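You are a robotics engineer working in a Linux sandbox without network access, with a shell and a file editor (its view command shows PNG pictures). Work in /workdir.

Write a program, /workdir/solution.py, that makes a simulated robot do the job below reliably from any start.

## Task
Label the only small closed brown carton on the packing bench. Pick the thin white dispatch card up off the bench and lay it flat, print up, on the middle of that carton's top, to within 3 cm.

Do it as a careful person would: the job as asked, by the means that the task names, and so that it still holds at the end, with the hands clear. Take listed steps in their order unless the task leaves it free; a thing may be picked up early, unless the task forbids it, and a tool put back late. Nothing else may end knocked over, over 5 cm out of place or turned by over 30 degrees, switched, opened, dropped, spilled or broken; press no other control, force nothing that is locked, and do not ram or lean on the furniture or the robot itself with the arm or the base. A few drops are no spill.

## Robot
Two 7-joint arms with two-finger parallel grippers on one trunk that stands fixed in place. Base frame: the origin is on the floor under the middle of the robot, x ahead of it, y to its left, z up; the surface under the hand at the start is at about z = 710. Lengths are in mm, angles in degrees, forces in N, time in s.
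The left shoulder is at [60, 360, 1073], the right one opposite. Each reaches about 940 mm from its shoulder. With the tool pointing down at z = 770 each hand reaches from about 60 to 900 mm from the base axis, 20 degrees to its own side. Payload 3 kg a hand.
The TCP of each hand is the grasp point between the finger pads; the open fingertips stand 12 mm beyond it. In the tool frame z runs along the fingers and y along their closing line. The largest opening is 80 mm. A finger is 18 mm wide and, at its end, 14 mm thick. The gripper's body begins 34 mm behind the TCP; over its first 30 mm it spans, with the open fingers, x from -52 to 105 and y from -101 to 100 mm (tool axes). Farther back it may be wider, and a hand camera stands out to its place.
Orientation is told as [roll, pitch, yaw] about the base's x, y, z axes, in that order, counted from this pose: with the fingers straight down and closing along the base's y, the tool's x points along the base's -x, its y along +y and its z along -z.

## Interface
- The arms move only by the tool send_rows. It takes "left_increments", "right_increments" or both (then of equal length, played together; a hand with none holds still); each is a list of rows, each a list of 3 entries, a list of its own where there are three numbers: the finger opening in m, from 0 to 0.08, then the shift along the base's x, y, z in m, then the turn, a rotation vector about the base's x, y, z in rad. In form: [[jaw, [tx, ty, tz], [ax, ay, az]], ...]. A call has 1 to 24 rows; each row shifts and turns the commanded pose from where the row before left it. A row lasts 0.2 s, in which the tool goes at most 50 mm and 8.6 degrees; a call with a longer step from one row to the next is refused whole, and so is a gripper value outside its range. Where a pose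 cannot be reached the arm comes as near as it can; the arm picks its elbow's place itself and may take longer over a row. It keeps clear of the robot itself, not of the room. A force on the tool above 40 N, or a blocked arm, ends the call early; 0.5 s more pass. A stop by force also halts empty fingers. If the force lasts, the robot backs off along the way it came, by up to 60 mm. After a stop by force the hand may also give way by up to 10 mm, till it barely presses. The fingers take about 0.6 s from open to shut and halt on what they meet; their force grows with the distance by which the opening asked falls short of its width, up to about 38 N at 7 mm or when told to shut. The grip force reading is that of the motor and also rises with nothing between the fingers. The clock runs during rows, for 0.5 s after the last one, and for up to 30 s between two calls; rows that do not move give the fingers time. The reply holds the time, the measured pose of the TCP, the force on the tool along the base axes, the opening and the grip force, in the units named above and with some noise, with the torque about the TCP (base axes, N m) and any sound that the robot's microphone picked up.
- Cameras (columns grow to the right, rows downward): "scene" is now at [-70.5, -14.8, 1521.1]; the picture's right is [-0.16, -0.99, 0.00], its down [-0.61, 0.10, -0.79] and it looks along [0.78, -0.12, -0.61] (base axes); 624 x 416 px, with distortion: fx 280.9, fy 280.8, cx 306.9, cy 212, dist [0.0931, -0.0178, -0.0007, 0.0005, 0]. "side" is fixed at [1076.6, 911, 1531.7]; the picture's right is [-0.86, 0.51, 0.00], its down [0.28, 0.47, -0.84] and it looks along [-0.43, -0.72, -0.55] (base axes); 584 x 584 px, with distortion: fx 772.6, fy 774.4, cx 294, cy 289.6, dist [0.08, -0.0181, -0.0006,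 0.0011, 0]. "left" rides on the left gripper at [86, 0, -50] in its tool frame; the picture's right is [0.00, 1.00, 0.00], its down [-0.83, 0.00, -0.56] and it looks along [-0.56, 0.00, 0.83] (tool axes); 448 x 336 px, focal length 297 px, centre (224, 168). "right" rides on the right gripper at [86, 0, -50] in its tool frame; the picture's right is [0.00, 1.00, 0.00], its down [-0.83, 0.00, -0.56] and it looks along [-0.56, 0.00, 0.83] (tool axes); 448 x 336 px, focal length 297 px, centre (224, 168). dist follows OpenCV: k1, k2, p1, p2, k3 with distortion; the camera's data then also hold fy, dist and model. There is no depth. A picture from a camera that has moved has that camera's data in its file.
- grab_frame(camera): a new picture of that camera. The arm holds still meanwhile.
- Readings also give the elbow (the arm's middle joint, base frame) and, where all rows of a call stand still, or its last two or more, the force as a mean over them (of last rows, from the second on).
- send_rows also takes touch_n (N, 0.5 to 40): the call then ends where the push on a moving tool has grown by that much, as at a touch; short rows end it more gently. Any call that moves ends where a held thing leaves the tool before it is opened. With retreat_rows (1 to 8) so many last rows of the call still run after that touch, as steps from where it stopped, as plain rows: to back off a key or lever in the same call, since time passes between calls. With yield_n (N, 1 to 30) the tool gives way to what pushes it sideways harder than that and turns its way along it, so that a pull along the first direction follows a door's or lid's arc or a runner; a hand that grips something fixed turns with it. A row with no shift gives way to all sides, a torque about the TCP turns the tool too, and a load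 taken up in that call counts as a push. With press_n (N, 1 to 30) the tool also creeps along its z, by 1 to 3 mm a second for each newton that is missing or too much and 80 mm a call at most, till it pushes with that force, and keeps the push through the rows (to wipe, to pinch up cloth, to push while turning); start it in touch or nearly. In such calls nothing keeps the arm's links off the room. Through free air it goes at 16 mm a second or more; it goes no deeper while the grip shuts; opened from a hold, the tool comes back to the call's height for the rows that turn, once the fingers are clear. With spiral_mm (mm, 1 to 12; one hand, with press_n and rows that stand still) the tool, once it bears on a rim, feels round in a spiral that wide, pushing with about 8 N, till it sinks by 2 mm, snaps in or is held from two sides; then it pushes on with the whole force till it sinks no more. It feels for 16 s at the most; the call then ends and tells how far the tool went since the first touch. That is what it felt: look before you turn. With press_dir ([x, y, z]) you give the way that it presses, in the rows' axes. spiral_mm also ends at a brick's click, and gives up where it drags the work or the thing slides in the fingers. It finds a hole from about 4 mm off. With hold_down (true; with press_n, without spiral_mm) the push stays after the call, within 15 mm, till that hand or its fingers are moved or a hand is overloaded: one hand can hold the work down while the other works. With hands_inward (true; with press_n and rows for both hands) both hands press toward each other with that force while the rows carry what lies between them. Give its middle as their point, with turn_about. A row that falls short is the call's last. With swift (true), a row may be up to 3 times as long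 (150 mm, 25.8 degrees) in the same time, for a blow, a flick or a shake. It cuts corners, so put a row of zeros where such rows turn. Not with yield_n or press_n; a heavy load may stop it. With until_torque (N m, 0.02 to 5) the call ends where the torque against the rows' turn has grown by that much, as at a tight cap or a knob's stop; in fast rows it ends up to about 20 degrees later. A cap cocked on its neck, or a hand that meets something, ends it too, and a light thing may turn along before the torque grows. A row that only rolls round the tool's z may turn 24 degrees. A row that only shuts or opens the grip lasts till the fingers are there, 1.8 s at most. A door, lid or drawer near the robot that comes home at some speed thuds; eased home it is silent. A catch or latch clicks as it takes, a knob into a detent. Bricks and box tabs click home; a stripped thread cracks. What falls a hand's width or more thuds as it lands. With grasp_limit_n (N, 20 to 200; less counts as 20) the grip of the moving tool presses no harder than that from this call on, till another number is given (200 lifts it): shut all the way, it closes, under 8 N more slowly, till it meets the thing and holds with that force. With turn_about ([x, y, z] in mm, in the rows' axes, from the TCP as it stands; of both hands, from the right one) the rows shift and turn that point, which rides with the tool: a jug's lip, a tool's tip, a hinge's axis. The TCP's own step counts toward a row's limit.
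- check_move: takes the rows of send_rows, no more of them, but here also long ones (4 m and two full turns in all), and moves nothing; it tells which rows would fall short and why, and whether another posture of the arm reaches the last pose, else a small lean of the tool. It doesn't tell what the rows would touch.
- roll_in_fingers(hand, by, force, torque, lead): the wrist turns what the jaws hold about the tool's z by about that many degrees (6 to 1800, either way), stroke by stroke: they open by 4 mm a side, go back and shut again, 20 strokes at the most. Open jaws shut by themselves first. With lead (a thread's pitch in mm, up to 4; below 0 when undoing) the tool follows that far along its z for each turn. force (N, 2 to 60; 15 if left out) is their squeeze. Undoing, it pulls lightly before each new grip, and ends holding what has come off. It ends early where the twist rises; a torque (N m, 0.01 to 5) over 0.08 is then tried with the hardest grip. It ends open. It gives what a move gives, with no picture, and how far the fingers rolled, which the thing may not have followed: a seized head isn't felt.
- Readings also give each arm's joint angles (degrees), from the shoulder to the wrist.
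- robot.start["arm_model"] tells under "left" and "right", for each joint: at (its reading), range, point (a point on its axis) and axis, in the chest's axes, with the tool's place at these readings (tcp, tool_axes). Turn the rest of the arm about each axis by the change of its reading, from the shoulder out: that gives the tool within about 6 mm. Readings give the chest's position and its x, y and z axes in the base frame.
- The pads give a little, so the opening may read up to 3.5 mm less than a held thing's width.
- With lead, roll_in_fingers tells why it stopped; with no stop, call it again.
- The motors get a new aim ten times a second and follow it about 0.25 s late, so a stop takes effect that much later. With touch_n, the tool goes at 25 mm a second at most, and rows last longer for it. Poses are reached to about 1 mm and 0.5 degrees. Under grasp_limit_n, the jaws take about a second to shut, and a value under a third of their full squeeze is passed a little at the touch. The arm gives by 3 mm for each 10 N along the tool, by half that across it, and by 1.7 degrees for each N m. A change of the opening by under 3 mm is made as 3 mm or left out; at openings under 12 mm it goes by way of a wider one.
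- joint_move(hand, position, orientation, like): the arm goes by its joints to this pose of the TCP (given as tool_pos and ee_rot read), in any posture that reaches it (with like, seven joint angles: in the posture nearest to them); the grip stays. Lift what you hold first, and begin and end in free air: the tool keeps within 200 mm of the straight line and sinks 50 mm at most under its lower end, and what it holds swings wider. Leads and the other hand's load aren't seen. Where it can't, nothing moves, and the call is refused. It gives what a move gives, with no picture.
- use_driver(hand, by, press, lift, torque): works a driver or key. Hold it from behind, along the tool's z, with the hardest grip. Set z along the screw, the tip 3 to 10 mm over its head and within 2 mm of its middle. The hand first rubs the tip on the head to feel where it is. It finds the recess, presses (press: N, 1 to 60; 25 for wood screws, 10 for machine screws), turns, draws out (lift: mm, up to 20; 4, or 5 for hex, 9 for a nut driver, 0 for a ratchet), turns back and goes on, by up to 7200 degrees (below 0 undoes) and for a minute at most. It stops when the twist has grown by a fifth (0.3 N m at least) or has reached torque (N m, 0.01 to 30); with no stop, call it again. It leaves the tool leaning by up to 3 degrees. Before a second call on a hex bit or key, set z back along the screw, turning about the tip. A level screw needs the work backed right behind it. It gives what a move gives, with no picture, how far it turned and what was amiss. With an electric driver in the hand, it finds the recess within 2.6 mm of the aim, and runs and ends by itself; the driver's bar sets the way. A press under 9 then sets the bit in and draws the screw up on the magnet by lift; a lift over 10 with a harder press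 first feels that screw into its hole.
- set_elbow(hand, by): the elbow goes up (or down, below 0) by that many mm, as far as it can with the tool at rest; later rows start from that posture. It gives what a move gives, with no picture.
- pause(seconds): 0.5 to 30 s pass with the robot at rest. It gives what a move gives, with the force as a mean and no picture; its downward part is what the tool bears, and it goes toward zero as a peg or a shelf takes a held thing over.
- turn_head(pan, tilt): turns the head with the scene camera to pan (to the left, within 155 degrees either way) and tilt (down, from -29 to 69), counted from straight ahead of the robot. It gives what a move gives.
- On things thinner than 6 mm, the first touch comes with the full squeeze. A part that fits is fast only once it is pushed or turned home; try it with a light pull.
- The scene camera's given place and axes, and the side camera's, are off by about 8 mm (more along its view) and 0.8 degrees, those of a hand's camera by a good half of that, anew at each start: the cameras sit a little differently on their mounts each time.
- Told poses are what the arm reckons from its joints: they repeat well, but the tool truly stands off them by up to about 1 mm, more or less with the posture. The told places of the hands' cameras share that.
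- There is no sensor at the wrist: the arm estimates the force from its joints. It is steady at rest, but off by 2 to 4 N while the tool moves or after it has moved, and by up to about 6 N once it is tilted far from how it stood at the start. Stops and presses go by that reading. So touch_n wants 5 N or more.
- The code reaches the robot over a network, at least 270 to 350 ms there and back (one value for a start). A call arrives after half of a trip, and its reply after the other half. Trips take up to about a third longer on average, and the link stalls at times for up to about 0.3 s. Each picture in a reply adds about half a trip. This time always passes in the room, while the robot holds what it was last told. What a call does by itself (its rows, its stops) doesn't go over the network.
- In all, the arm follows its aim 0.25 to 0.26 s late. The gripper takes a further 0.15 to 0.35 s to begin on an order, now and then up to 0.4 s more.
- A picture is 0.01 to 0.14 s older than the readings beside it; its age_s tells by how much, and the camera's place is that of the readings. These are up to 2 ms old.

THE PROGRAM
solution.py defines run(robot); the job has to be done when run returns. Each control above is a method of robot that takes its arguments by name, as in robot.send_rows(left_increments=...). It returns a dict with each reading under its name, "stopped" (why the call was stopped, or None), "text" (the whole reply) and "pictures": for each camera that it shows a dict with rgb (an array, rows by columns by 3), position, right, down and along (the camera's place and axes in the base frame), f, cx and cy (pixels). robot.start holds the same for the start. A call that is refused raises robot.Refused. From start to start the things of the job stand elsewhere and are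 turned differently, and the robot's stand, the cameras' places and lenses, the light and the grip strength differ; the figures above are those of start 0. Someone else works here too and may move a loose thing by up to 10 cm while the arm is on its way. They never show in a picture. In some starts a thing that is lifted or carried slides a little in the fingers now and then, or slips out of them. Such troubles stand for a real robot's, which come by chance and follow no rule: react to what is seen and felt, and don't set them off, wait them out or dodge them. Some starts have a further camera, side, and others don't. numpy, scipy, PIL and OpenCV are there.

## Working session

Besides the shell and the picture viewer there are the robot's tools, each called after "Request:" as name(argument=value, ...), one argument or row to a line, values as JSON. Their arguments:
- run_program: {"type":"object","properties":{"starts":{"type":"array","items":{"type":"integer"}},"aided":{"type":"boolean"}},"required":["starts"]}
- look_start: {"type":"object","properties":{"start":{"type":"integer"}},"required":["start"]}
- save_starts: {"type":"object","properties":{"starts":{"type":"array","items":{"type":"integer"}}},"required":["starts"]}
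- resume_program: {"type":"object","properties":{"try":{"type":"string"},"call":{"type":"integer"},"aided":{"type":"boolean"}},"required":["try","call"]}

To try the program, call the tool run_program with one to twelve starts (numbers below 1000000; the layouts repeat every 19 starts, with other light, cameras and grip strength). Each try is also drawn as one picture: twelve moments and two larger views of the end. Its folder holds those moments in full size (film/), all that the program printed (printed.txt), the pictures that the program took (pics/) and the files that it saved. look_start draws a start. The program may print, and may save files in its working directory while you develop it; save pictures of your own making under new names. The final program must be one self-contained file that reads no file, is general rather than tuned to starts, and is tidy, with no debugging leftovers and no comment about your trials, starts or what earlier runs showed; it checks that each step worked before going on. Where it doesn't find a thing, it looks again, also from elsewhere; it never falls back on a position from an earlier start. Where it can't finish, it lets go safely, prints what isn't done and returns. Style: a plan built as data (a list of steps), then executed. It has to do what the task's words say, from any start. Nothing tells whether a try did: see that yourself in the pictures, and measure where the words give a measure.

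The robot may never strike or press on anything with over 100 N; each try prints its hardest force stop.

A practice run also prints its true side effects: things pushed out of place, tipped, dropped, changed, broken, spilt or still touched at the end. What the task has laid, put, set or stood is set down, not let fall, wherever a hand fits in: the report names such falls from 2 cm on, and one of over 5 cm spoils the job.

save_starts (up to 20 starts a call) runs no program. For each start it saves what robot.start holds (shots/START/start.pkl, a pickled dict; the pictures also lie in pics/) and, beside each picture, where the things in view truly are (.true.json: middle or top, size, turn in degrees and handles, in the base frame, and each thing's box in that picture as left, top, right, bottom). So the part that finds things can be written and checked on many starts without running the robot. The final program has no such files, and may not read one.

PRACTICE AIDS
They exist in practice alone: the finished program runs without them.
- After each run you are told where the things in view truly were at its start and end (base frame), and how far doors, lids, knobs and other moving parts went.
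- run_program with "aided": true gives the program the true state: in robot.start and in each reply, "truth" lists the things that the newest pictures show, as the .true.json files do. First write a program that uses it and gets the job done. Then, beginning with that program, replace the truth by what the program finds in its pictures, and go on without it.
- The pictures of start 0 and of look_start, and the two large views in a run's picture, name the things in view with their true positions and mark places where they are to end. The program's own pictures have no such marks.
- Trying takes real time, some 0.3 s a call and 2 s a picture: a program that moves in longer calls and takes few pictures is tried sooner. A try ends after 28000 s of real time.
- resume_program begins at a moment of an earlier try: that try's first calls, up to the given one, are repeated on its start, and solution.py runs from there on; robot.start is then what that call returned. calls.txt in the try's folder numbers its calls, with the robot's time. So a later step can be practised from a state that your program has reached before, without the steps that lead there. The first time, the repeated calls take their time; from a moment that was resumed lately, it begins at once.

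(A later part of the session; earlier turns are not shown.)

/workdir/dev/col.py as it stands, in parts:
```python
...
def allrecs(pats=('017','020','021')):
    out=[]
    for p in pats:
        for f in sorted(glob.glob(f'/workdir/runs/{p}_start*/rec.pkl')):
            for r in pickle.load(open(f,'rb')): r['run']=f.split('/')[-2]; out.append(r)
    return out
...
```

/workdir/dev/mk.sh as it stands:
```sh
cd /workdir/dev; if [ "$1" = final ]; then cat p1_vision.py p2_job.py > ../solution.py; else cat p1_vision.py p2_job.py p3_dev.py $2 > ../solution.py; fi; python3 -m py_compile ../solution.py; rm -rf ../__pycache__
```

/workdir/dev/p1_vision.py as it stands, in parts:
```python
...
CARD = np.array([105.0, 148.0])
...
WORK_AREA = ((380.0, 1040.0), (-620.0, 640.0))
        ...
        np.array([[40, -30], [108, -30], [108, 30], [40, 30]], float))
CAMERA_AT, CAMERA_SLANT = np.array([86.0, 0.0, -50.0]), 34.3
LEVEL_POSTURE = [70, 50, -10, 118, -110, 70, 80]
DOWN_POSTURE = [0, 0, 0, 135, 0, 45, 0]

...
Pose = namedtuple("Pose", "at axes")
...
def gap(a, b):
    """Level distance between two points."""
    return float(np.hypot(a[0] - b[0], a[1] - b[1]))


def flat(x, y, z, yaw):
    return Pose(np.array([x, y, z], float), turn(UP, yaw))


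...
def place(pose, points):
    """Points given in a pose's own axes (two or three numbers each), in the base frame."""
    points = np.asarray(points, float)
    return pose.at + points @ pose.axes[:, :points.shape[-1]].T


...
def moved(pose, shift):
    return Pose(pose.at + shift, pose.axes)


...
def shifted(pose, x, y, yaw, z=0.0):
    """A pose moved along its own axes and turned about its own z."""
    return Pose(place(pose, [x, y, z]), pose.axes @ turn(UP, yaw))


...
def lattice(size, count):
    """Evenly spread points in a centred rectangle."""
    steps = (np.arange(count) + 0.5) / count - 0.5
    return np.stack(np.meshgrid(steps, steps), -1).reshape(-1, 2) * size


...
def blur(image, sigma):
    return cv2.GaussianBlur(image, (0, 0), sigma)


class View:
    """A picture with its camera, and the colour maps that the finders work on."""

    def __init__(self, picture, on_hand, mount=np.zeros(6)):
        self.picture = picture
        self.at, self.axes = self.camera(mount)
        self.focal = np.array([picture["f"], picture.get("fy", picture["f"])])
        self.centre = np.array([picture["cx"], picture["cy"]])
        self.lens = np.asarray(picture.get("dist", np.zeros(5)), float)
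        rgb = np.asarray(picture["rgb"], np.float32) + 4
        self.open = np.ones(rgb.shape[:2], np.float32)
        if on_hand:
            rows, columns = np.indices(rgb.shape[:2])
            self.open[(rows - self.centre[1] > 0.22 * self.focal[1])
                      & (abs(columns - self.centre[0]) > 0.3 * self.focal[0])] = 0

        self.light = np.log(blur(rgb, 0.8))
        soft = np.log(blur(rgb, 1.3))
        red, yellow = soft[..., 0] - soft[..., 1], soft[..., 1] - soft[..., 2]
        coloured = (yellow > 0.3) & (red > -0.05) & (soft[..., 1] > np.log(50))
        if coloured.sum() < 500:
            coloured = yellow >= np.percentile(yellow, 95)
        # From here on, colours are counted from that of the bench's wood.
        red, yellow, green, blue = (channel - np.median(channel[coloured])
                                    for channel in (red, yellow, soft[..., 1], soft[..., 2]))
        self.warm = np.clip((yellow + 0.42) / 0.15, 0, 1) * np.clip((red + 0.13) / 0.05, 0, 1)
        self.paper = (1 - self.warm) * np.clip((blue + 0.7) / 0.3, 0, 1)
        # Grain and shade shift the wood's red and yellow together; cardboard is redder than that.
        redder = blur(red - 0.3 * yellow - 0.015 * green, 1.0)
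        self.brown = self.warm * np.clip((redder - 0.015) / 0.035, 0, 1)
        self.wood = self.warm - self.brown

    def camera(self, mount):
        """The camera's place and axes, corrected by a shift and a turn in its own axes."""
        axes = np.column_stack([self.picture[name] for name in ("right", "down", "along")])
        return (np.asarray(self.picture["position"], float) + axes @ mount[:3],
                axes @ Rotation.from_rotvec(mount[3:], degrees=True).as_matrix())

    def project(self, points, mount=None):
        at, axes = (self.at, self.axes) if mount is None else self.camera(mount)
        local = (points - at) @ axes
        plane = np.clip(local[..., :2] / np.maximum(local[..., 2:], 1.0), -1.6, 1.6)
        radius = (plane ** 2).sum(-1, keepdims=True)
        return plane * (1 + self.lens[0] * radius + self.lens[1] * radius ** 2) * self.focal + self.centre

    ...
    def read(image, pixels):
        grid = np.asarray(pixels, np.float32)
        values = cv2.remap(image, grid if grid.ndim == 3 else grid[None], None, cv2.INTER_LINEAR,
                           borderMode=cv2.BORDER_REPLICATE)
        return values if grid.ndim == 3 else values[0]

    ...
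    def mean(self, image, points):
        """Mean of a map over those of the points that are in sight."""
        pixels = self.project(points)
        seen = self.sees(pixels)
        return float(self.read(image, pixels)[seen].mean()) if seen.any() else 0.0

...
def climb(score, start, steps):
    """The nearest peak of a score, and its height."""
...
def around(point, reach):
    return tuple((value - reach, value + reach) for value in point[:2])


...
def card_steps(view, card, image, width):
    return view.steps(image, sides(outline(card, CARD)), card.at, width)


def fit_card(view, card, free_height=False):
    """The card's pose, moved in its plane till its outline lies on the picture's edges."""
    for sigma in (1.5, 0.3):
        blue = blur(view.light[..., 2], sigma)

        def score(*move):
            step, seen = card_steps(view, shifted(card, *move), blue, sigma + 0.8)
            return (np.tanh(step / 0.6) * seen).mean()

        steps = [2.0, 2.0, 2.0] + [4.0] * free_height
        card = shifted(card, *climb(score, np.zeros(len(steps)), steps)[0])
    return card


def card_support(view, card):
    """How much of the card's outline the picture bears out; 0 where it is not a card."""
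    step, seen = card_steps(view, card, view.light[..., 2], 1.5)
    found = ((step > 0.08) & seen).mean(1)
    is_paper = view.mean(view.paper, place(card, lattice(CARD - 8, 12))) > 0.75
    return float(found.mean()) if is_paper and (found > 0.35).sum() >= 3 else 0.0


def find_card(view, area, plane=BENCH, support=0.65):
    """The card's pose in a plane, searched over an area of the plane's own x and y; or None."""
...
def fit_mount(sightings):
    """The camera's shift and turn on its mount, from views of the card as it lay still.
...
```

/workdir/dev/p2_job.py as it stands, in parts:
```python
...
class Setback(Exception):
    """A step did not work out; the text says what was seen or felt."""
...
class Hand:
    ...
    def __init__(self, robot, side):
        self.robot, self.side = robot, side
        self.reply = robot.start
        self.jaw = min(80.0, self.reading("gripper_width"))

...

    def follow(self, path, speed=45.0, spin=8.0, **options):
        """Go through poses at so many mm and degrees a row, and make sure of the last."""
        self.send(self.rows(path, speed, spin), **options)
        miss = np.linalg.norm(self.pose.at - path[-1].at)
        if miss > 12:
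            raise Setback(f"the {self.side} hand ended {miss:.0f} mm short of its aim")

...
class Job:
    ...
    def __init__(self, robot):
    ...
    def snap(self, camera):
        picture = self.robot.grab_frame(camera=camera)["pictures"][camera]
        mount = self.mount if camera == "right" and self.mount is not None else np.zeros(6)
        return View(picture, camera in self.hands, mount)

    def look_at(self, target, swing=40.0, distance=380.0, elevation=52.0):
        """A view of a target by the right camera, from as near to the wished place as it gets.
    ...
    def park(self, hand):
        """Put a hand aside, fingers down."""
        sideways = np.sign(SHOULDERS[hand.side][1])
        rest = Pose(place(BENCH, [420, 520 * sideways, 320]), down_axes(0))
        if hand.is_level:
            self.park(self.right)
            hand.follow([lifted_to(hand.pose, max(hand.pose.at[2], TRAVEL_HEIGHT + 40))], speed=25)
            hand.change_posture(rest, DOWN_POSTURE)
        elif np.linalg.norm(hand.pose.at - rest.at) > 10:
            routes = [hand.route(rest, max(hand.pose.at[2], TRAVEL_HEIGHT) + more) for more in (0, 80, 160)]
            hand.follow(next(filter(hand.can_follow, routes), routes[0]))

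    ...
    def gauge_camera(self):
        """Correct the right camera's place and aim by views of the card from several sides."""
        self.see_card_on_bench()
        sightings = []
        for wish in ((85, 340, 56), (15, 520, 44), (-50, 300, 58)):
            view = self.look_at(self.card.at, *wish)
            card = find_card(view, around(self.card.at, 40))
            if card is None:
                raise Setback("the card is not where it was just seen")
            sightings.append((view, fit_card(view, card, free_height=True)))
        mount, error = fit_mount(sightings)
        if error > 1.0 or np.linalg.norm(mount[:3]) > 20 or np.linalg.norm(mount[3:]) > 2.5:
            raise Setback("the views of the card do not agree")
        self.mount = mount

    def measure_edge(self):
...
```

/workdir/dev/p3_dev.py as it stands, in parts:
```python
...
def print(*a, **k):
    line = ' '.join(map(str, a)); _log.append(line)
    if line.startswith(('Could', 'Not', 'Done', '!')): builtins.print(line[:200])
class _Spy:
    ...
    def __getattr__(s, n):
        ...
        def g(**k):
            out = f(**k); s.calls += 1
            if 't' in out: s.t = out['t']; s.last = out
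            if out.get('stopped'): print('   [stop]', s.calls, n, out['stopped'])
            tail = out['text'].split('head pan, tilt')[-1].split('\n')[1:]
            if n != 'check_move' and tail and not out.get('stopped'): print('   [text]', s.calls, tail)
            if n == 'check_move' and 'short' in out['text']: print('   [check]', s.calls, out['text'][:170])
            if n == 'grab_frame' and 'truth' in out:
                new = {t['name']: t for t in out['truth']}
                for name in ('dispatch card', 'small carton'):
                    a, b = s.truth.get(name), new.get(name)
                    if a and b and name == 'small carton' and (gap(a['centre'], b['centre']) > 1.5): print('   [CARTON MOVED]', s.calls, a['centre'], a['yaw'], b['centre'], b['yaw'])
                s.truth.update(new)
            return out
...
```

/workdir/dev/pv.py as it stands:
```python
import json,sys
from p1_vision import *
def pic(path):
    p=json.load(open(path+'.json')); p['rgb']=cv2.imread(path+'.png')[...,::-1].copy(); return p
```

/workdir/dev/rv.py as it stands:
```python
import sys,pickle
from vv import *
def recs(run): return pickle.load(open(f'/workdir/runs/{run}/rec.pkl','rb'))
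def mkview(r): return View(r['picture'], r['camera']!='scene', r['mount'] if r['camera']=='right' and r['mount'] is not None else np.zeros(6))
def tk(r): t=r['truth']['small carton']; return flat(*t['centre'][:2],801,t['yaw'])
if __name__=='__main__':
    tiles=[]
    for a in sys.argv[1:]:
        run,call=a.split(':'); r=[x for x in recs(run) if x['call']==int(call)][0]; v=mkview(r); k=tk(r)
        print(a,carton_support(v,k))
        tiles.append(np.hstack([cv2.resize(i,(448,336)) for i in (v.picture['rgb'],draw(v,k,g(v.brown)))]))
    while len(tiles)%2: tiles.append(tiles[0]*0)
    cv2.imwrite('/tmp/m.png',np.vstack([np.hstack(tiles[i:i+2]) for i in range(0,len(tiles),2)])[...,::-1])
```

View /tmp/m.png

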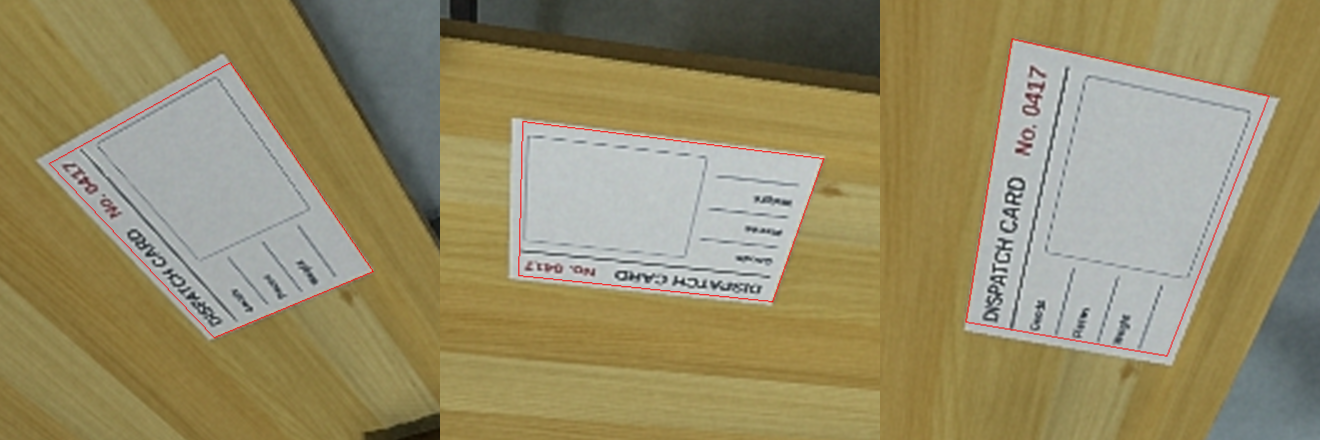

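```bash
cd /workdir/dev; grep -h "mount" ../runs/02[012]_start*/log.txt | head -40; cat > evm.py <<'E'
from evh import *
import sys
R=allrecs(sys.argv[1:] or ('020','021','022')); U=[];T=[]
for r in R:
    if 'dispatch card' not in r['truth']: continue
    t=r['truth']['dispatch card']; v=mkview(r); c=flat(*t['centre'],t['yaw']+90); L=Pose(*r['left'])
    if r['step'].startswith('take') and t['centre'][2]<715 and r['camera']=='right' and L.at[2]<760:
        f=fit_card(v,c); st,seen=card_steps(v,f,v.light[...,2],1.5); T.append((round(card_support(v,f),2),round(gap(f.at,c.at),1),((st>.08)&seen).mean(1).round(2).tolist(),r['run'],r['call']))
    if r['step'].startswith('slide') and v.at[2]<860:
        U.append((round(v.mean(v.warm,place(c,lattice(CARD-14,16))),3),r['camera'],r['run'],r['call']))
print(len(T),sorted(T)[:5],max(x[1] for x in T)); print(len(U),sorted(U)[::-1][:10])
E
python3 evm.py
```

```text
   mount [ 0.21 -0.64  5.55 -0.09  0.   -0.07] 0.18
   mount [ 0.98  7.17  2.01  0.09  0.33 -0.19] 0.15
   mount [ 1.23  2.09 10.33 -0.7   0.25 -0.13] 0.28
   mount [-1.64 -1.98  4.11 -0.02 -0.13 -0.04] 0.19
   mount [-2.36  4.67  2.04 -0.07  0.01 -0.07] 0.18
   mount [-3.33 -0.32  7.2   0.47 -0.2  -0.09] 0.34
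   mount [ 1.66  1.78  2.18  0.24  0.49 -0.35] 0.24
   mount [-0.33  0.92  3.88 -0.42  0.49 -0.26] 0.22
   mount [-1.07  0.2  -1.16 -0.08 -0.09 -0.05] 0.15
   mount [ 5.22  0.97 13.53 -0.25  0.17 -0.11] 0.22
   mount [ 0.86 -1.9  12.25 -0.27 -0.3   0.08] 0.2
   mount [ 0.59  0.8   8.71 -0.19 -0.09 -0.13] 0.32
   mount [-2.64 -4.38  2.72 -0.57  0.17 -0.13] 0.26
   mount [ 0.82  0.6   3.06 -0.15  0.24 -0.21] 0.23
   mount [-2.02  1.47  0.88 -0.16 -0.23  0.04] 0.18
   mount [ 1.95 -0.97  9.59  0.07  0.22 -0.18] 0.21
   mount [-0.59 -0.49  8.12 -0.14  0.69 -0.36] 0.21
   mount [ 2.96  1.77  4.54 -0.   -0.17 -0.01] 0.23
   mount [ 3.22 -3.9  10.92  0.19  0.45 -0.3 ] 0.22
   mount [-1.63 -1.94  6.75 -0.34  0.18 -0.11] 0.19
   mount [ 3.16 -0.61 -0.18 -0.01 -0.04 -0.  ] 0.09
   mount [-2.99  2.58 12.53  0.18  0.26 -0.2 ] 0.22
   mount [ 5.38  0.93 13.72 -0.25  0.15 -0.11] 0.19
   mount [ 6.4   0.76  6.55 -0.24  0.31 -0.18] 0.15
   mount [-0.66 -5.78  5.18  0.25  0.47 -0.3 ] 0.24
   mount [-0.33 -4.01  9.12 -0.05  0.07 -0.13] 0.22
   mount [-2.95 -0.65  7.3   0.42 -0.24 -0.07] 0.36
29 [(1.0, 0.1, [1.0, 1.0, 1.0, 1.0], '022_start0', 62), (1.0, 0.2, [1.0, 1.0, 1.0, 1.0], '022_start1', 138), (1.0, 0.2, [1.0, 1.0, 1.0, 1.0], '022_start6', 123), (1.0, 0.3, [1.0, 1.0, 1.0, 1.0], '020_start9', 62), (1.0, 0.3, [1.0, 1.0, 1.0, 1.0], '021_start19', 86)] 2.0
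70 [(0.152, 'right', '021_start19', 34), (0.123, 'right', '022_start7', 34), (0.017, 'right', '020_start8', 34), (0.005, 'right', '022_start7', 56), (0.004, 'right', '022_start4', 34), (0.004, 'right', '020_start8', 45), (0.003, 'right', '022_start0', 34), (0.002, 'right', '022_start2', 37), (0.002, 'right', '021_start26', 34), (0.002, 'right', '020_start11', 34)]
```

```bash
cd /workdir/dev; python3 - <<'E'
s=open('p1_vision.py').read()
def rep(a,b):
    global s
    assert s.count(a)==1,a
    s=s.replace(a,b)
rep('''    def __init__(self, picture, on_hand, mount=np.zeros(6)):
        self.picture = picture
        self.at, self.axes = self.camera(mount)
''','''    def __init__(self, picture, on_hand, mount=None):
        self.picture = picture
        self.is_gauged = mount is not None
        self.at, self.axes = self.camera(mount if self.is_gauged else np.zeros(6))
''')
rep('''def fit_card(view, card, free_height=False):
    """The card's pose, moved in its plane till its outline lies on the picture's edges."""
    for sigma in (1.5, 0.3):
        blue = blur(view.light[..., 2], sigma)

        def score(*move):
            step, seen = card_steps(view, shifted(card, *move), blue, sigma + 0.8)
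            return (np.tanh(step / 0.6) * seen).mean()

        steps = [2.0, 2.0, 2.0] + [4.0] * free_height
        card = shifted(card, *climb(score, np.zeros(len(steps)), steps)[0])
    return card
''','''def fit_card(view, guess):
    """The card's pose, moved in its plane till its outline lies on the picture's edges.

    A camera that is not gauged may sit nearer or farther than told; then the distance is fitted too.
    """
    sight = (view.at - guess.at) / np.linalg.norm(view.at - guess.at)

    def card(x, y, yaw, nearer=0.0):
        return moved(shifted(guess, x, y, yaw), np.clip(nearer, -MOUNT_SHIFT, MOUNT_SHIFT) * sight)

    steps = [2.0, 2.0, 2.0] + [6.0] * (not view.is_gauged)
    numbers = np.zeros(len(steps))
    for sigma in (1.5, 0.3):
        blue = blur(view.light[..., 2], sigma)

        def score(*move):
            step, seen = card_steps(view, card(*move), blue, sigma + 0.8)
            return (np.tanh(step / 0.6) * seen).mean()

        numbers, _ = climb(score, numbers, steps)
    return card(*numbers)
''')
rep('''CAMERA_AT, CAMERA_SLANT = np.array([86.0, 0.0, -50.0]), 34.3
''','''CAMERA_AT, CAMERA_SLANT = np.array([86.0, 0.0, -50.0]), 34.3
MOUNT_SHIFT, MOUNT_TURN = 40.0, 4.0     # the most by which a camera may sit off its told pose
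''')
open('p1_vision.py','w').write(s)

s=open('p2_job.py').read()
rep('''        mount = self.mount if camera == "right" and self.mount is not None else np.zeros(6)
        return View(picture, camera in self.hands, mount)''','''        return View(picture, camera in self.hands, self.mount if camera == "right" else None)''')
a=s.index('        sightings = []\n        for wish'); b=s.index('        self.mount = mount\n')
s=s[:a]+'''        wishes = ((85, 340, 56), (15, 520, 44), (-50, 300, 58), (60, 420, 50), (-25, 380, 52))
        views = (self.look_at(self.card.at, *wish) for wish in wishes)
        finds = ((view, find_card(view, around(self.card.at, 40))) for view in views)
        sightings = list(itertools.islice(((view, card) for view, card in finds if card is not None), 3))
        if len(sightings) < 3:
            raise Setback("the card is not where it was just seen")
        mount, error = fit_mount(sightings)
        if error > 1.0 or np.linalg.norm(mount[:3]) > MOUNT_SHIFT or np.linalg.norm(mount[3:]) > MOUNT_TURN:
            raise Setback("the views of the card do not agree")
'''+s[b:]
rep('''    def follow(self, path, speed=45.0, spin=8.0, **options):''','''    def follow(self, path, speed=45.0, spin=8.0, slack=12.0, **options):''')
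rep('''        if miss > 12:''','''        if miss > slack:''')
rep('''TRAVEL_HEIGHT + 40))], speed=25)''','''TRAVEL_HEIGHT + 40))], speed=25, slack=60)''')
open('p2_job.py','w').write(s)
s=open('rv.py').read()
rep("r['mount'] if r['camera']=='right' and r['mount'] is not None else np.zeros(6))","r['mount'] if r['camera']=='right' else None)")
open('rv.py','w').write(s)
E
cat > evg.py <<'E'
from evi import *
from pv import pic
import sys
for n in ('010','014','017'):
    v=View(pic(f'/workdir/runs/024_start113/pics/{n}_right'),True); f=find_card(v,around([638,-175],40)); print(f.at.round(1),card_support(v,f))
res={}
for r in allrecs(sys.argv[1:] or ('020','021','022')):
    if 'dispatch card' not in r['truth'] or not r['step'].startswith('gauge'): continue
    t=r['truth']['dispatch card']; c=flat(*t['centre'],t['yaw']+90)
    for extra in (0,15,-20):
        p=dict(r['picture']); p['position']=np.array(p['position'])-extra*np.array(p['along'])
        v=mkview(dict(r,picture=p))
        if r['camera']=='right' and np.linalg.norm(v.project(c.at[None])[0]-v.centre)>60: continue
        f=find_card(v,WORK_AREA if r['camera']=='scene' else around(c.at,60))
        res.setdefault((r['camera'],extra),[]).append((0,999,0) if f is None else (card_support(v,f),gap(f.at,c.at),f.at[2]-710))
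for k,a in res.items(): a=np.array(a); print(k,len(a),'sup',np.percentile(a[:,0],[0,5,50]).round(2),'err',np.percentile(a[:,1],[50,95,100]).round(0),'z',np.percentile(a[:,2],[0,50,100]).round(0))
E
python3 evg.py
```

```text
[ 631.8 -182.6  723.1] 1.0
[ 628.4 -175.8  722.9] 1.0
[ 638.2 -182.9  722.8] 1.0
('scene', 0) 27 sup [1. 1. 1.] err [22. 43. 45.] z [ 9. 23. 31.]
('scene', 15) 27 sup [1. 1. 1.] err [28. 52. 55.] z [18. 27. 31.]
('scene', -20) 27 sup [1. 1. 1.] err [15. 31. 47.] z [-4. 10. 27.]
('right', 0) 111 sup [1. 1. 1.] err [ 6. 13. 17.] z [-2.  5. 15.]
('right', 15) 111 sup [1. 1. 1.] err [15. 23. 27.] z [ 9. 17. 25.]
('right', -20) 111 sup [1. 1. 1.] err [ 9. 13. 15.] z [-19. -10.   2.]
```

```bash
cd /workdir/dev; python3 - <<'E'
s=open('p1_vision.py').read()
def rep(a,b):
    global s
    assert s.count(a)==1,a
    s=s.replace(a,b)
rep('''        self.is_gauged = mount is not None
        self.at, self.axes = self.camera(mount if self.is_gauged else np.zeros(6))
''','''        self.fits_distance = on_hand and mount is None
        self.at, self.axes = self.camera(np.zeros(6) if mount is None else mount)
''')
rep('''    A camera that is not gauged may sit nearer or farther than told; then the distance is fitted too.
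''','''    For a hand's camera that is not gauged, the card's distance is fitted too.
''')
rep("[6.0] * (not view.is_gauged)","[6.0] * view.fits_distance")
open('p1_vision.py','w').write(s)
s=open('p2_job.py').read()
rep("finds = ((view, find_card(view, around(self.card.at, 40))) for view in views)","finds = ((view, find_card(view, around(self.card.at, 60))) for view in views)")
open('p2_job.py','w').write(s)
s=open('p3_dev.py').read()
rep("            if out.get('stopped'): print","""            if n == 'send_rows' and 'left_increments' in k and abs(Rotation.from_euler('xyz', out['left_ee_rot'], degrees=True).as_matrix()[2, 1]) > .3: print('   [left]', s.calls, out['left_tool_pos'], out['left_joint angles'], out['left_elbow'], out['left_contact_force'])
            if out.get('stopped'): print""")
open('p3_dev.py','w').write(s)
E
python3 evg.py; sh mk.sh dev
```

```text
[ 631.8 -182.6  723.1] 1.0
[ 628.4 -175.8  722.9] 1.0
[ 638.2 -182.9  722.8] 1.0
('scene', 0) 27 sup [1. 1. 1.] err [12. 38. 51.] z [0. 0. 0.]
('scene', 15) 27 sup [1. 1. 1.] err [15. 38. 49.] z [0. 0. 0.]
('scene', -20) 27 sup [1. 1. 1.] err [14. 39. 54.] z [0. 0. 0.]
('right', 0) 111 sup [1. 1. 1.] err [ 6. 13. 17.] z [-2.  5. 15.]
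('right', 15) 111 sup [1. 1. 1.] err [15. 23. 27.] z [ 9. 17. 25.]
('right', -20) 111 sup [1. 1. 1.] err [ 9. 13. 15.] z [-19. -10.   2.]
```

Request:
run_program(
  starts=[112,113,70011,108,200,201,202,203,204,205,206,207],
  aided=true,
)

```text
start 112: the program ran to its end; ended at 150 s after 93 calls; force stops 0; side effects: none; picture: runs/025_start112/film.png
truly, at the start (base frame, mm): dispatch card middle [700.0, -363.0, 710.0], turned -90.0 degrees; small carton middle [811.0, 26.0, 755.0], turned 78.0 degrees; packing carton front flap middle [920.0, 365.0, 870.0], turned to 6.0 degrees (shut -90.0, open 60.0); packing carton right flap middle [980.0, 280.0, 866.0], turned to 5.0 degrees (shut -90.0, open 60.0); packing carton middle [980.0, 365.0, 773.0], turned -90.0 degrees; packing carton back flap middle [1039.0, 365.0, 870.0], turned to 4.0 degrees (shut -90.0, open 60.0)
truly, at the end (base frame, mm): dispatch card middle [820.0, 22.0, 801.0], turned -102.0 degrees; small carton middle [810.0, 24.0, 755.0], turned 79.0 degrees
truly, parts that move: packing carton front flap turns from -90 (shut) to 60 (open) degrees: 6 at the start, 6 to 6 on the way, 6 at the end; packing carton right flap turns from -90 (shut) to 60 (open) degrees: 5 at the start, 5 to 5 on the way, 5 at the end; packing carton back flap turns from -90 (shut) to 60 (open) degrees: 4 at the start, 4 to 4 on the way, 4 at the end
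Done: the card lies print up on the carton, 9 mm from its middle.

start 113: the program ran to its end; ended at 147 s after 93 calls; force stops 0; side effects: none; picture: runs/025_start113/film.png
truly, at the start (base frame, mm): dispatch card middle [638.0, -175.0, 710.0], turned -90.0 degrees; small carton middle [597.0, 120.0, 755.0], turned 174.0 degrees
truly, at the end (base frame, mm): dispatch card middle [580.0, 121.0, 801.0], turned -95.0 degrees; small carton middle [597.0, 120.0, 755.0], turned 174.0 degrees
truly, parts that move: packing carton front flap turns from -90 (shut) to 60 (open) degrees: 6 at the start, 6 to 6 on the way, 6 at the end
Done: the card lies print up on the carton, 16 mm from its middle.

start 70011: the program ran to its end; ended at 154 s after 93 calls; force stops 0; side effects: none; picture: runs/025_start70011/film.png
truly, at the start (base frame, mm): dispatch card middle [679.0, -94.0, 710.0], turned -90.0 degrees; small carton middle [645.0, 304.0, 755.0], turned -135.0 degrees; packing carton front flap middle [870.0, 315.0, 870.0], turned to 6.0 degrees (shut -90.0, open 60.0); packing carton right flap middle [930.0, 230.0, 866.0], turned to 5.0 degrees (shut -90.0, open 60.0)
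truly, at the end (base frame, mm): dispatch card middle [636.0, 295.0, 801.0], turned -45.0 degrees; small carton middle [645.0, 304.0, 755.0], turned -135.0 degrees
truly, parts that move: packing carton front flap turns from -90 (shut) to 60 (open) degrees: 6 at the start, 6 to 6 on the way, 6 at the end; packing carton right flap turns from -90 (shut) to 60 (open) degrees: 5 at the start, 5 to 5 on the way, 5 at the end; packing carton left flap turns from -90 (shut) to 60 (open) degrees: 7 at the start, 7 to 7 on the way, 7 at the end; packing carton back flap turns from -90 (shut) to 60 (open) degrees: 4 at the start, 4 to 4 on the way, 4 at the end; parcel scale tare button slides from 0 (shut) to 2 (open) mm: -0 at the start, -0 to -0 on the way, -0 at the end
Done: the card lies print up on the carton, 12 mm from its middle.

start 108: the program ran to its end; ended at 141 s after 85 calls; force stops 0; side effects: none; picture: runs/025_start108/film.png
truly, at the start (base frame, mm): dispatch card middle [610.0, -193.0, 710.0], turned -90.0 degrees; small carton middle [735.0, 78.0, 755.0], turned -160.0 degrees; packing carton front flap middle [920.0, 415.0, 870.0], turned to 6.0 degrees (shut -90.0, open 60.0)
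truly, at the end (base frame, mm): dispatch card middle [720.0, 73.0, 801.0], turned -70.0 degrees; small carton middle [735.0, 78.0, 755.0], turned -160.0 degrees
truly, parts that move: packing carton front flap turns from -90 (shut) to 60 (open) degrees: 6 at the start, 6 to 6 on the way, 6 at the end; packing carton right flap turns from -90 (shut) to 60 (open) degrees: 5 at the start, 5 to 5 on the way, 5 at the end
Done: the card lies print up on the carton, 14 mm from its middle.

start 200: the program ran to its end; ended at 138 s after 83 calls; force stops 0; side effects: none; picture: runs/025_start200/film.png
truly, at the start (base frame, mm): dispatch card middle [743.0, -256.0, 710.0], turned -90.0 degrees; small carton middle [867.0, 194.0, 755.0], turned 115.0 degrees
truly, at the end (base frame, mm): dispatch card middle [867.0, 195.0, 801.0], turned -64.0 degrees; small carton middle [867.0, 194.0, 755.0], turned 115.0 degrees
truly, parts that move: packing carton right flap turns from -90 (shut) to 60 (open) degrees: 5 at the start, 5 to 5 on the way, 5 at the end; packing carton front flap turns from -90 (shut) to 60 (open) degrees: 6 at the start, 6 to 6 on the way, 6 at the end; packing carton back flap turns from -90 (shut) to 60 (open) degrees: 4 at the start, 4 to 4 on the way, 4 at the end; packing carton left flap turns from -90 (shut) to 60 (open) degrees: 7 at the start, 7 to 7 on the way, 7 at the end
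Done: the card lies print up on the carton, 1 mm from its middle.

start 201: the program ran to its end; ended at 248 s after 140 calls; force stops 0; side effects: none; picture: runs/025_start201/film.png
truly, at the start (base frame, mm): dispatch card middle [828.0, -358.0, 710.0], turned -90.0 degrees; small carton middle [768.0, 254.0, 755.0], turned -23.0 degrees
truly, at the end (base frame, mm): dispatch card middle [775.0, 250.0, 801.0], turned -108.0 degrees; small carton middle [768.0, 254.0, 755.0], turned -23.0 degrees
truly, parts that move: packing carton right flap turns from -90 (shut) to 60 (open) degrees: 5 at the start, 5 to 5 on the way, 5 at the end; packing carton front flap turns from -90 (shut) to 60 (open) degrees: 6 at the start, 6 to 6 on the way, 6 at the end; sheet end turns from -120 (shut) to 120 (open) degrees: 0 at the start, 0 to 0 on the way, 0 at the end; sheet end turns from -120 (shut) to 120 (open) degrees: 0 at the start, 0 to 0 on the way, 0 at the end; sheet end turns from -120 (shut) to 120 (open) degrees: 0 at the start, 0 to 0 on the way, 0 at the end; sheet end turns from -120 (shut) to 120 (open) degrees: 0 at the start, 0 to 0 on the way, 0 at the end; packing carton left flap turns from -90 (shut) to 60 (open) degrees: 7 at the start, 7 to 7 on the way, 7 at the end; packing carton back flap turns from -90 (shut) to 60 (open) degrees: 4 at the start, 4 to 4 on the way, 4 at the end
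Done: the card lies print up on the carton, 6 mm from its middle.

start 202: the program ran to its end; ended at 158 s after 93 calls; force stops 0; side effects: none; picture: runs/025_start202/film.png
truly, at the start (base frame, mm): dispatch card middle [746.0, -261.0, 710.0], turned -90.0 degrees; small carton middle [801.0, 51.0, 755.0], turned 111.0 degrees
truly, at the end (base frame, mm): dispatch card middle [802.0, 52.0, 801.0], turned -69.0 degrees; small carton middle [801.0, 51.0, 755.0], turned 111.0 degrees
truly, parts that move: packing carton right flap turns from -90 (shut) to 60 (open) degrees: 5 at the start, 5 to 5 on the way, 5 at the end; packing carton front flap turns from -90 (shut) to 60 (open) degrees: 6 at the start, 6 to 6 on the way, 6 at the end
Done: the card lies print up on the carton, 3 mm from its middle.

start 203: the program ran to its end; ended at 402 s after 374 calls; force stops 0; side effects: none; picture: runs/025_start203/film.png
truly, at the start (base frame, mm): dispatch card middle [610.0, -193.0, 710.0], turned -90.0 degrees; small carton middle [735.0, 78.0, 755.0], turned -160.0 degrees
truly, at the end (base frame, mm): dispatch card middle [610.0, -193.0, 710.0], turned -90.0 degrees; small carton middle [735.0, 78.0, 755.0], turned -160.0 degrees
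Could not find the bench's front edge: the bench's front edge was not found.
Could not find the bench's front edge: the bench's front edge was not found.
Could not find the bench's front edge: the bench's front edge was not found.
Could not find the bench's front edge: the bench's front edge was not found.
Could not find the bench's front edge: the bench's front edge was not found.
Could not find the bench's front edge: the bench's front edge was not found.
Not done: find the bench's front edge; find the carton and the card; slide the card over the bench's edge; take the card by its faces; turn the card print up; carry the card to the carton; lay the car

start 204: the program ran to its end; ended at 166 s after 95 calls; force stops 0; side effects: none; picture: runs/025_start204/film.png
truly, at the start (base frame, mm): dispatch card middle [832.0, -200.0, 710.0], turned -90.0 degrees; small carton middle [878.0, 136.0, 755.0], turned -153.0 degrees; packing carton front flap middle [920.0, 365.0, 870.0], turned to 6.0 degrees (shut -90.0, open 60.0)
truly, at the end (base frame, mm): dispatch card middle [876.0, 136.0, 801.0], turned -64.0 degrees; small carton middle [878.0, 136.0, 755.0], turned -153.0 degrees
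truly, parts that move: packing carton front flap turns from -90 (shut) to 60 (open) degrees: 6 at the start, 6 to 6 on the way, 6 at the end; packing carton right flap turns from -90 (shut) to 60 (open) degrees: 5 at the start, 5 to 5 on the way, 5 at the end; sheet end turns from -120 (shut) to 120 (open) degrees: 0 at the start, 0 to 0 on the way, 0 at the end; sheet end turns from -120 (shut) to 120 (open) degrees: -0 at the start, -0 to -0 on the way, -0 at the end; sheet end turns from -120 (shut) to 120 (open) degrees: 0 at the start, 0 to 0 on the way, 0 at the end; packing carton back flap turns from -90 (shut) to 60 (open) degrees: 4 at the start, 4 to 4 on the way, 4 at the end; packing carton left flap turns from -90 (shut) to 60 (open) degrees: 7 at the start, 7 to 7 on the way, 7 at the end
Done: the card lies print up on the carton, 1 mm from its middle.

start 205: the program ran to its end; ended at 158 s after 93 calls; force stops 0; side effects: none; picture: runs/025_start205/film.png
truly, at the start (base frame, mm): dispatch card middle [679.0, -94.0, 710.0], turned -90.0 degrees; small carton middle [645.0, 304.0, 755.0], turned -135.0 degrees; packing carton front flap middle [870.0, 315.0, 870.0], turned to 6.0 degrees (shut -90.0, open 60.0); packing carton left flap middle [930.0, 400.0, 866.0], turned to 7.0 degrees (shut -90.0, open 60.0); packing carton right flap middle [930.0, 230.0, 866.0], turned to 5.0 degrees (shut -90.0, open 60.0); packing carton middle [930.0, 315.0, 773.0], turned -90.0 degrees; packing carton back flap middle [989.0, 315.0, 870.0], turned to 4.0 degrees (shut -90.0, open 60.0)
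truly, at the end (base frame, mm): dispatch card middle [643.0, 301.0, 801.0], turned -47.0 degrees; small carton middle [645.0, 304.0, 755.0], turned -135.0 degrees
truly, parts that move: packing carton front flap turns from -90 (shut) to 60 (open) degrees: 6 at the start, 6 to 6 on the way, 6 at the end; packing carton left flap turns from -90 (shut) to 60 (open) degrees: 7 at the start, 7 to 7 on the way, 7 at the end; packing carton right flap turns from -90 (shut) to 60 (open) degrees: 5 at the start, 5 to 5 on the way, 5 at the end; packing carton back flap turns from -90 (shut) to 60 (open) degrees: 4 at the start, 4 to 4 on the way, 4 at the end; parcel scale tare button slides from 0 (shut) to 2 (open) mm: -0 at the start, -0 to -0 on the way, -0 at the end
Done: the card lies print up on the carton, 3 mm from its middle.

start 206: the program ran to its end; ended at 157 s after 93 calls; force stops 0; side effects: none; picture: runs/025_start206/film.png
truly, at the start (base frame, mm): dispatch card middle [600.0, -303.0, 710.0], turned -90.0 degrees; small carton middle [692.0, 92.0, 755.0], turned -30.0 degrees; packing carton front flap middle [920.0, 365.0, 870.0], turned to 6.0 degrees (shut -90.0, open 60.0)
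truly, at the end (base frame, mm): dispatch card middle [691.0, 93.0, 801.0], turned -118.0 degrees; small carton middle [692.0, 92.0, 755.0], turned -30.0 degrees
truly, parts that move: packing carton front flap turns from -90 (shut) to 60 (open) degrees: 6 at the start, 6 to 6 on the way, 6 at the end; packing carton right flap turns from -90 (shut) to 60 (open) degrees: 5 at the start, 5 to 5 on the way, 5 at the end
Done: the card lies print up on the carton, 4 mm from its middle.

start 207: the program ran to its end; ended at 160 s after 93 calls; force stops 0; side effects: none; picture: runs/025_start207/film.png
truly, at the start (base frame, mm): dispatch card middle [700.0, -363.0, 710.0], turned -90.0 degrees; small carton middle [811.0, 26.0, 755.0], turned 78.0 degrees; packing carton front flap middle [920.0, 365.0, 870.0], turned to 6.0 degrees (shut -90.0, open 60.0); packing carton back flap middle [1039.0, 365.0, 870.0], turned to 4.0 degrees (shut -90.0, open 60.0)
truly, at the end (base frame, mm): dispatch card middle [814.0, 25.0, 801.0], turned -103.0 degrees; small carton middle [811.0, 26.0, 755.0], turned 78.0 degrees
truly, parts that move: packing carton front flap turns from -90 (shut) to 60 (open) degrees: 6 at the start, 6 to 6 on the way, 6 at the end; packing carton back flap turns from -90 (shut) to 60 (open) degrees: 4 at the start, 4 to 4 on the way, 4 at the end; packing carton right flap turns from -90 (shut) to 60 (open) degrees: 5 at the start, 5 to 5 on the way, 5 at the end
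Done: the card lies print up on the carton, 3 mm from its middle.
```

```bash
cd /workdir/dev; head -34 ../runs/025_start203/log.txt | cut -c1-150; echo; grep -v "left\]" ../runs/025_start201/log.txt | cut -c1-150; echo; sed -n '/== carry/,$p' ../runs/025_start112/log.txt | cut -c1-190
cat > /tmp/a.py <<'E'
import sys; sys.path.insert(0,'/workdir/dev')
from evi import *
R=[r for r in recs('025_start203') if 'edge' in r['step']][:6]; tiles=[]
for r in R:
    v=mkview(r); tiles.append(np.vstack([cv2.resize(i,(400,300)) for i in (v.picture['rgb'],g(v.warm))]))
cv2.imwrite('/tmp/m.png',np.vstack([np.hstack(tiles[:3]),np.hstack(tiles[3:])])[...,::-1])
E
python3 /tmp/a.py
```

```text
== clear the view call 0 t 0 cpu 0
== gauge the camera call 4 t 6.1 cpu 0
   card 6 true [610.0, -193.0, 710.0] -90.0 tilt 0 err 15.1 0.6 0.0 yaw 0.2 1.00 ink 0.000
   card 9 true [610.0, -193.0, 710.0] -90.0 tilt 0 err 3.0 -3.1 0.3 yaw -0.2 1.00 ink 0.108
   card 12 true [610.0, -193.0, 710.0] -90.0 tilt 0 err 4.1 -0.0 -0.7 yaw -0.4 1.00 ink 0.106
   card 15 true [610.0, -193.0, 710.0] -90.0 tilt 0 err -1.1 -5.9 1.8 yaw -0.3 1.00 ink 0.051
   card 18 true [610.0, -193.0, 710.0] -90.0 tilt 0 err -1.3 -3.2 -0.7 yaw -0.5 1.00 ink 0.074
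   mount [ 2.91 -1.4   0.28 -0.32  0.09 -0.14] 0.22
== find the bench's front edge call 18 t 23.4 cpu 2
   edge (array([545.1,  43.9, 710. ]), 0.1)
   edge None
   edge None
   edge (array([543.7,  35. , 710. ]), 0.5)
   edge None
   edge None
   edge (array([ 542.9, -188.4,  710. ]), 0.2)
   edge None
   edge None
   edge (array([550.1,   4.9, 710. ]), 0.9)
   edge None
   edge None
   edge (array([547.8, 286.3, 710. ]), 0.4)
   edge None
   edge None
   edge (array([552.9,  -5.1, 710. ]), -0.1)
   edge None
   edge None
   edge (array([531.6, 491.7, 710. ]), -0.6)
   edge None
   edge None
Could not find the bench's front edge: the bench's front edge was not found.
== find the bench's front edge call 77 t 88.0 cpu 3
   edge (array([547.3,  18.7, 710. ]), 0.4)
   edge None

== clear the view call 0 t 0 cpu 0
== gauge the camera call 4 t 7.5 cpu 0
   card 6 true [828.0, -358.0, 710.0] -90.0 tilt 0 err -2.1 -13.4 0.0 yaw 0.2 1.00 ink 0.000
   card 9 true [828.0, -358.0, 710.0] -90.0 tilt 0 err 1.9 -2.0 0.8 yaw 0.1 1.00 ink 0.097
   card 12 true [828.0, -358.0, 710.0] -90.0 tilt 0 err 2.3 1.0 0.6 yaw 0.0 1.00 ink 0.114
   card 15 true [828.0, -358.0, 710.0] -90.0 tilt 0 err -1.4 -4.3 3.1 yaw -0.1 1.00 ink 0.047
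   card 18 true [828.0, -358.0, 710.0] -90.0 tilt 0 err -2.0 -3.5 0.6 yaw 0.1 1.00 ink 0.098
   mount [ 1.83 -2.58 -0.02 -0.15  0.2  -0.15] 0.15
== find the bench's front edge call 18 t 26.4 cpu 2
   edge (array([524.2,  27.1, 710. ]), 0.7)
   edge (array([ 550.2, -191.2,  710. ]), 0.6)
== find the carton and the card call 23 t 34.2 cpu 2
   carton 25 true [768.0, 254.0, 755.0] -23.0 tilt 0 err -11.8 -12.8 0.0 yaw 0.1 0.75
   carton 28 true [768.0, 254.0, 755.0] -23.0 tilt 0 err 0.2 -2.4 0.0 yaw 1.2 0.97
   card 31 true [828.0, -358.0, 710.0] -90.0 tilt 0 err -1.1 -0.4 0.0 yaw 0.3 1.00 ink 0.102
== slide the card over the bench's edge call 31 t 46.0 cpu 3
   under right False
   card 39 true [813.0, -425.0, 710.0] -89.0 tilt 0 err -0.6 1.0 0.0 yaw -0.0 1.00 ink 0.103
   card 42 true [813.0, -425.0, 710.0] -89.0 tilt 0 err -0.9 0.2 0.0 yaw 0.1 1.00 ink 0.103
   under right True
   card 54 true [737.0, -340.0, 710.0] -90.0 tilt 0 err -1.1 0.0 0.0 yaw 0.8 1.00 ink 0.105
   under right True
   card 66 true [659.0, -248.0, 710.0] -90.0 tilt 0 err -0.9 -0.4 0.0 yaw 0.2 1.00 ink 0.107
   under right True
   card 78 true [576.0, -157.0, 710.0] -91.0 tilt 0 err -1.2 0.5 0.0 yaw 0.6 1.00 ink 0.107
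   under right True
   card 89 true [573.0, -156.0, 710.0] -91.0 tilt 0 err -1.1 -0.3 0.0 yaw 0.6 1.00 ink 0.107
   under right True
   card 100 true [572.0, -156.0, 710.0] -91.0 tilt 0 err -0.9 -0.0 0.0 yaw 0.7 1.00 ink 0.108
== take the card by its faces call 100 t 170.6 cpu 6
   card 109 true [572.0, -156.0, 710.0] -91.0 tilt 0 err -0.1 0.4 0.0 yaw 0.4 1.00 ink 0.104
   card 117 true [603.0, -155.0, 935.0] -91.0 tilt 0 err -0.5 0.3 0.3 yaw 0.4 0.95 ink 0.111
== carry the card to the carton call 117 t 200.6 cpu 6
   card 123 true [768.0, 252.0, 922.0] -112.0 tilt 15 err -1.4 -2.3 0.5 yaw 0.3 0.91 ink 0.119
   change 0.0
== lay the card down call 123 t 211.4 cpu 7
   card 125 true [768.0, 254.0, 829.0] -112.0 tilt 14 err -1.0 -1.4 0.8 yaw 0.6 0.94 ink 0.115
   change 0.0
   card 138 true [775.0, 250.0, 801.0] -108.0 tilt 0 err -0.7 -0.3 0.0 yaw -0.1 1.00 ink 0.102
   change 0.0
== check the result call 138 t 242.7 cpu 7
Done: the card lies print up on the carton, 6 mm from its middle.

== carry the card to the carton call 70 t 105.3 cpu 5
   [left] 75 [766.3, 30.4, 935.3] [43.6, 40.8, -20.2, 93.0, -147.3, 26.8, 77.2] [271.9, 198.1, 1262.0] [0.0, 0.2, 0.2]
   card 76 true [811.0, 24.0, 923.0] -102.0 tilt 15 err 1.1 -1.7 -0.2 yaw -0.2 0.93 ink 0.134
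   change 0.0
== lay the card down call 76 t 114.6 cpu 5
   [left] 77 [767.1, 31.3, 841.9] [42.5, 51.1, -18.3, 89.7, -147.8, 32.8, 81.6] [295.0, 179.8, 1210.0] [0.5, -0.3, 0.5]
   card 78 true [811.0, 25.0, 830.0] -102.0 tilt 15 err 2.1 -1.4 -1.0 yaw 0.4 0.94 ink 0.136
   change 0.0
   [left] 79 [765.9, 31.2, 828.7] [42.1, 52.5, -17.7, 89.3, -148.9, 33.7, 82.6] [298.1, 179.1, 1202.9] [1.6, -0.1, 0.0]
   [left] 80 [767.7, 30.3, 835.7] [42.0, 51.9, -17.8, 89.1, -148.7, 33.0, 82.0] [298.0, 179.9, 1206.0] [-0.2, 0.5, 0.4]
   [left] 81 [769.5, 30.0, 836.1] [40.5, 52.2, -17.9, 85.3, -144.9, 23.5, 77.3] [302.9, 185.9, 1204.9] [1.1, 0.7, 0.1]
   [left] 82 [771.2, 29.9, 838.1] [39.6, 53.2, -19.1, 81.0, -138.9, 14.1, 71.1] [307.9, 190.1, 1199.9] [0.2, 0.6, -0.3]
   [left] 83 [772.4, 29.2, 838.5] [42.0, 56.1, -25.9, 76.2, -127.7, 3.0, 63.4] [310.0, 183.8, 1187.2] [-0.1, 0.7, 0.7]
   [left] 84 [774.6, 29.5, 840.2] [55.3, 71.7, -57.9, 68.9, -97.0, -21.1, 58.4] [295.9, 142.0, 1130.0] [-0.3, 0.5, -0.9]
   [left] 85 [733.3, 38.0, 840.3] [57.2, 71.1, -60.0, 68.3, -109.4, -31.8, 71.4] [289.0, 135.9, 1136.0] [0.8, 0.1, -1.4]
   [left] 88 [733.4, 38.3, 930.8] [46.0, 56.3, -33.0, 58.3, -162.1, -32.9, 102.7] [301.8, 174.9, 1191.0] [-0.2, -0.1, 0.2]
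   [CARTON MOVED] 91 [811.0, 26.0, 755.0] 78.0 [810.0, 24.0, 755.0] 79.0
   card 91 true [820.0, 22.0, 801.0] -102.0 tilt 0 err 2.4 -0.9 0.0 yaw -0.0 1.00 ink 0.124
   change 0.0
== check the result call 91 t 145.7 cpu 5
Done: the card lies print up on the carton, 9 mm from its middle.
```

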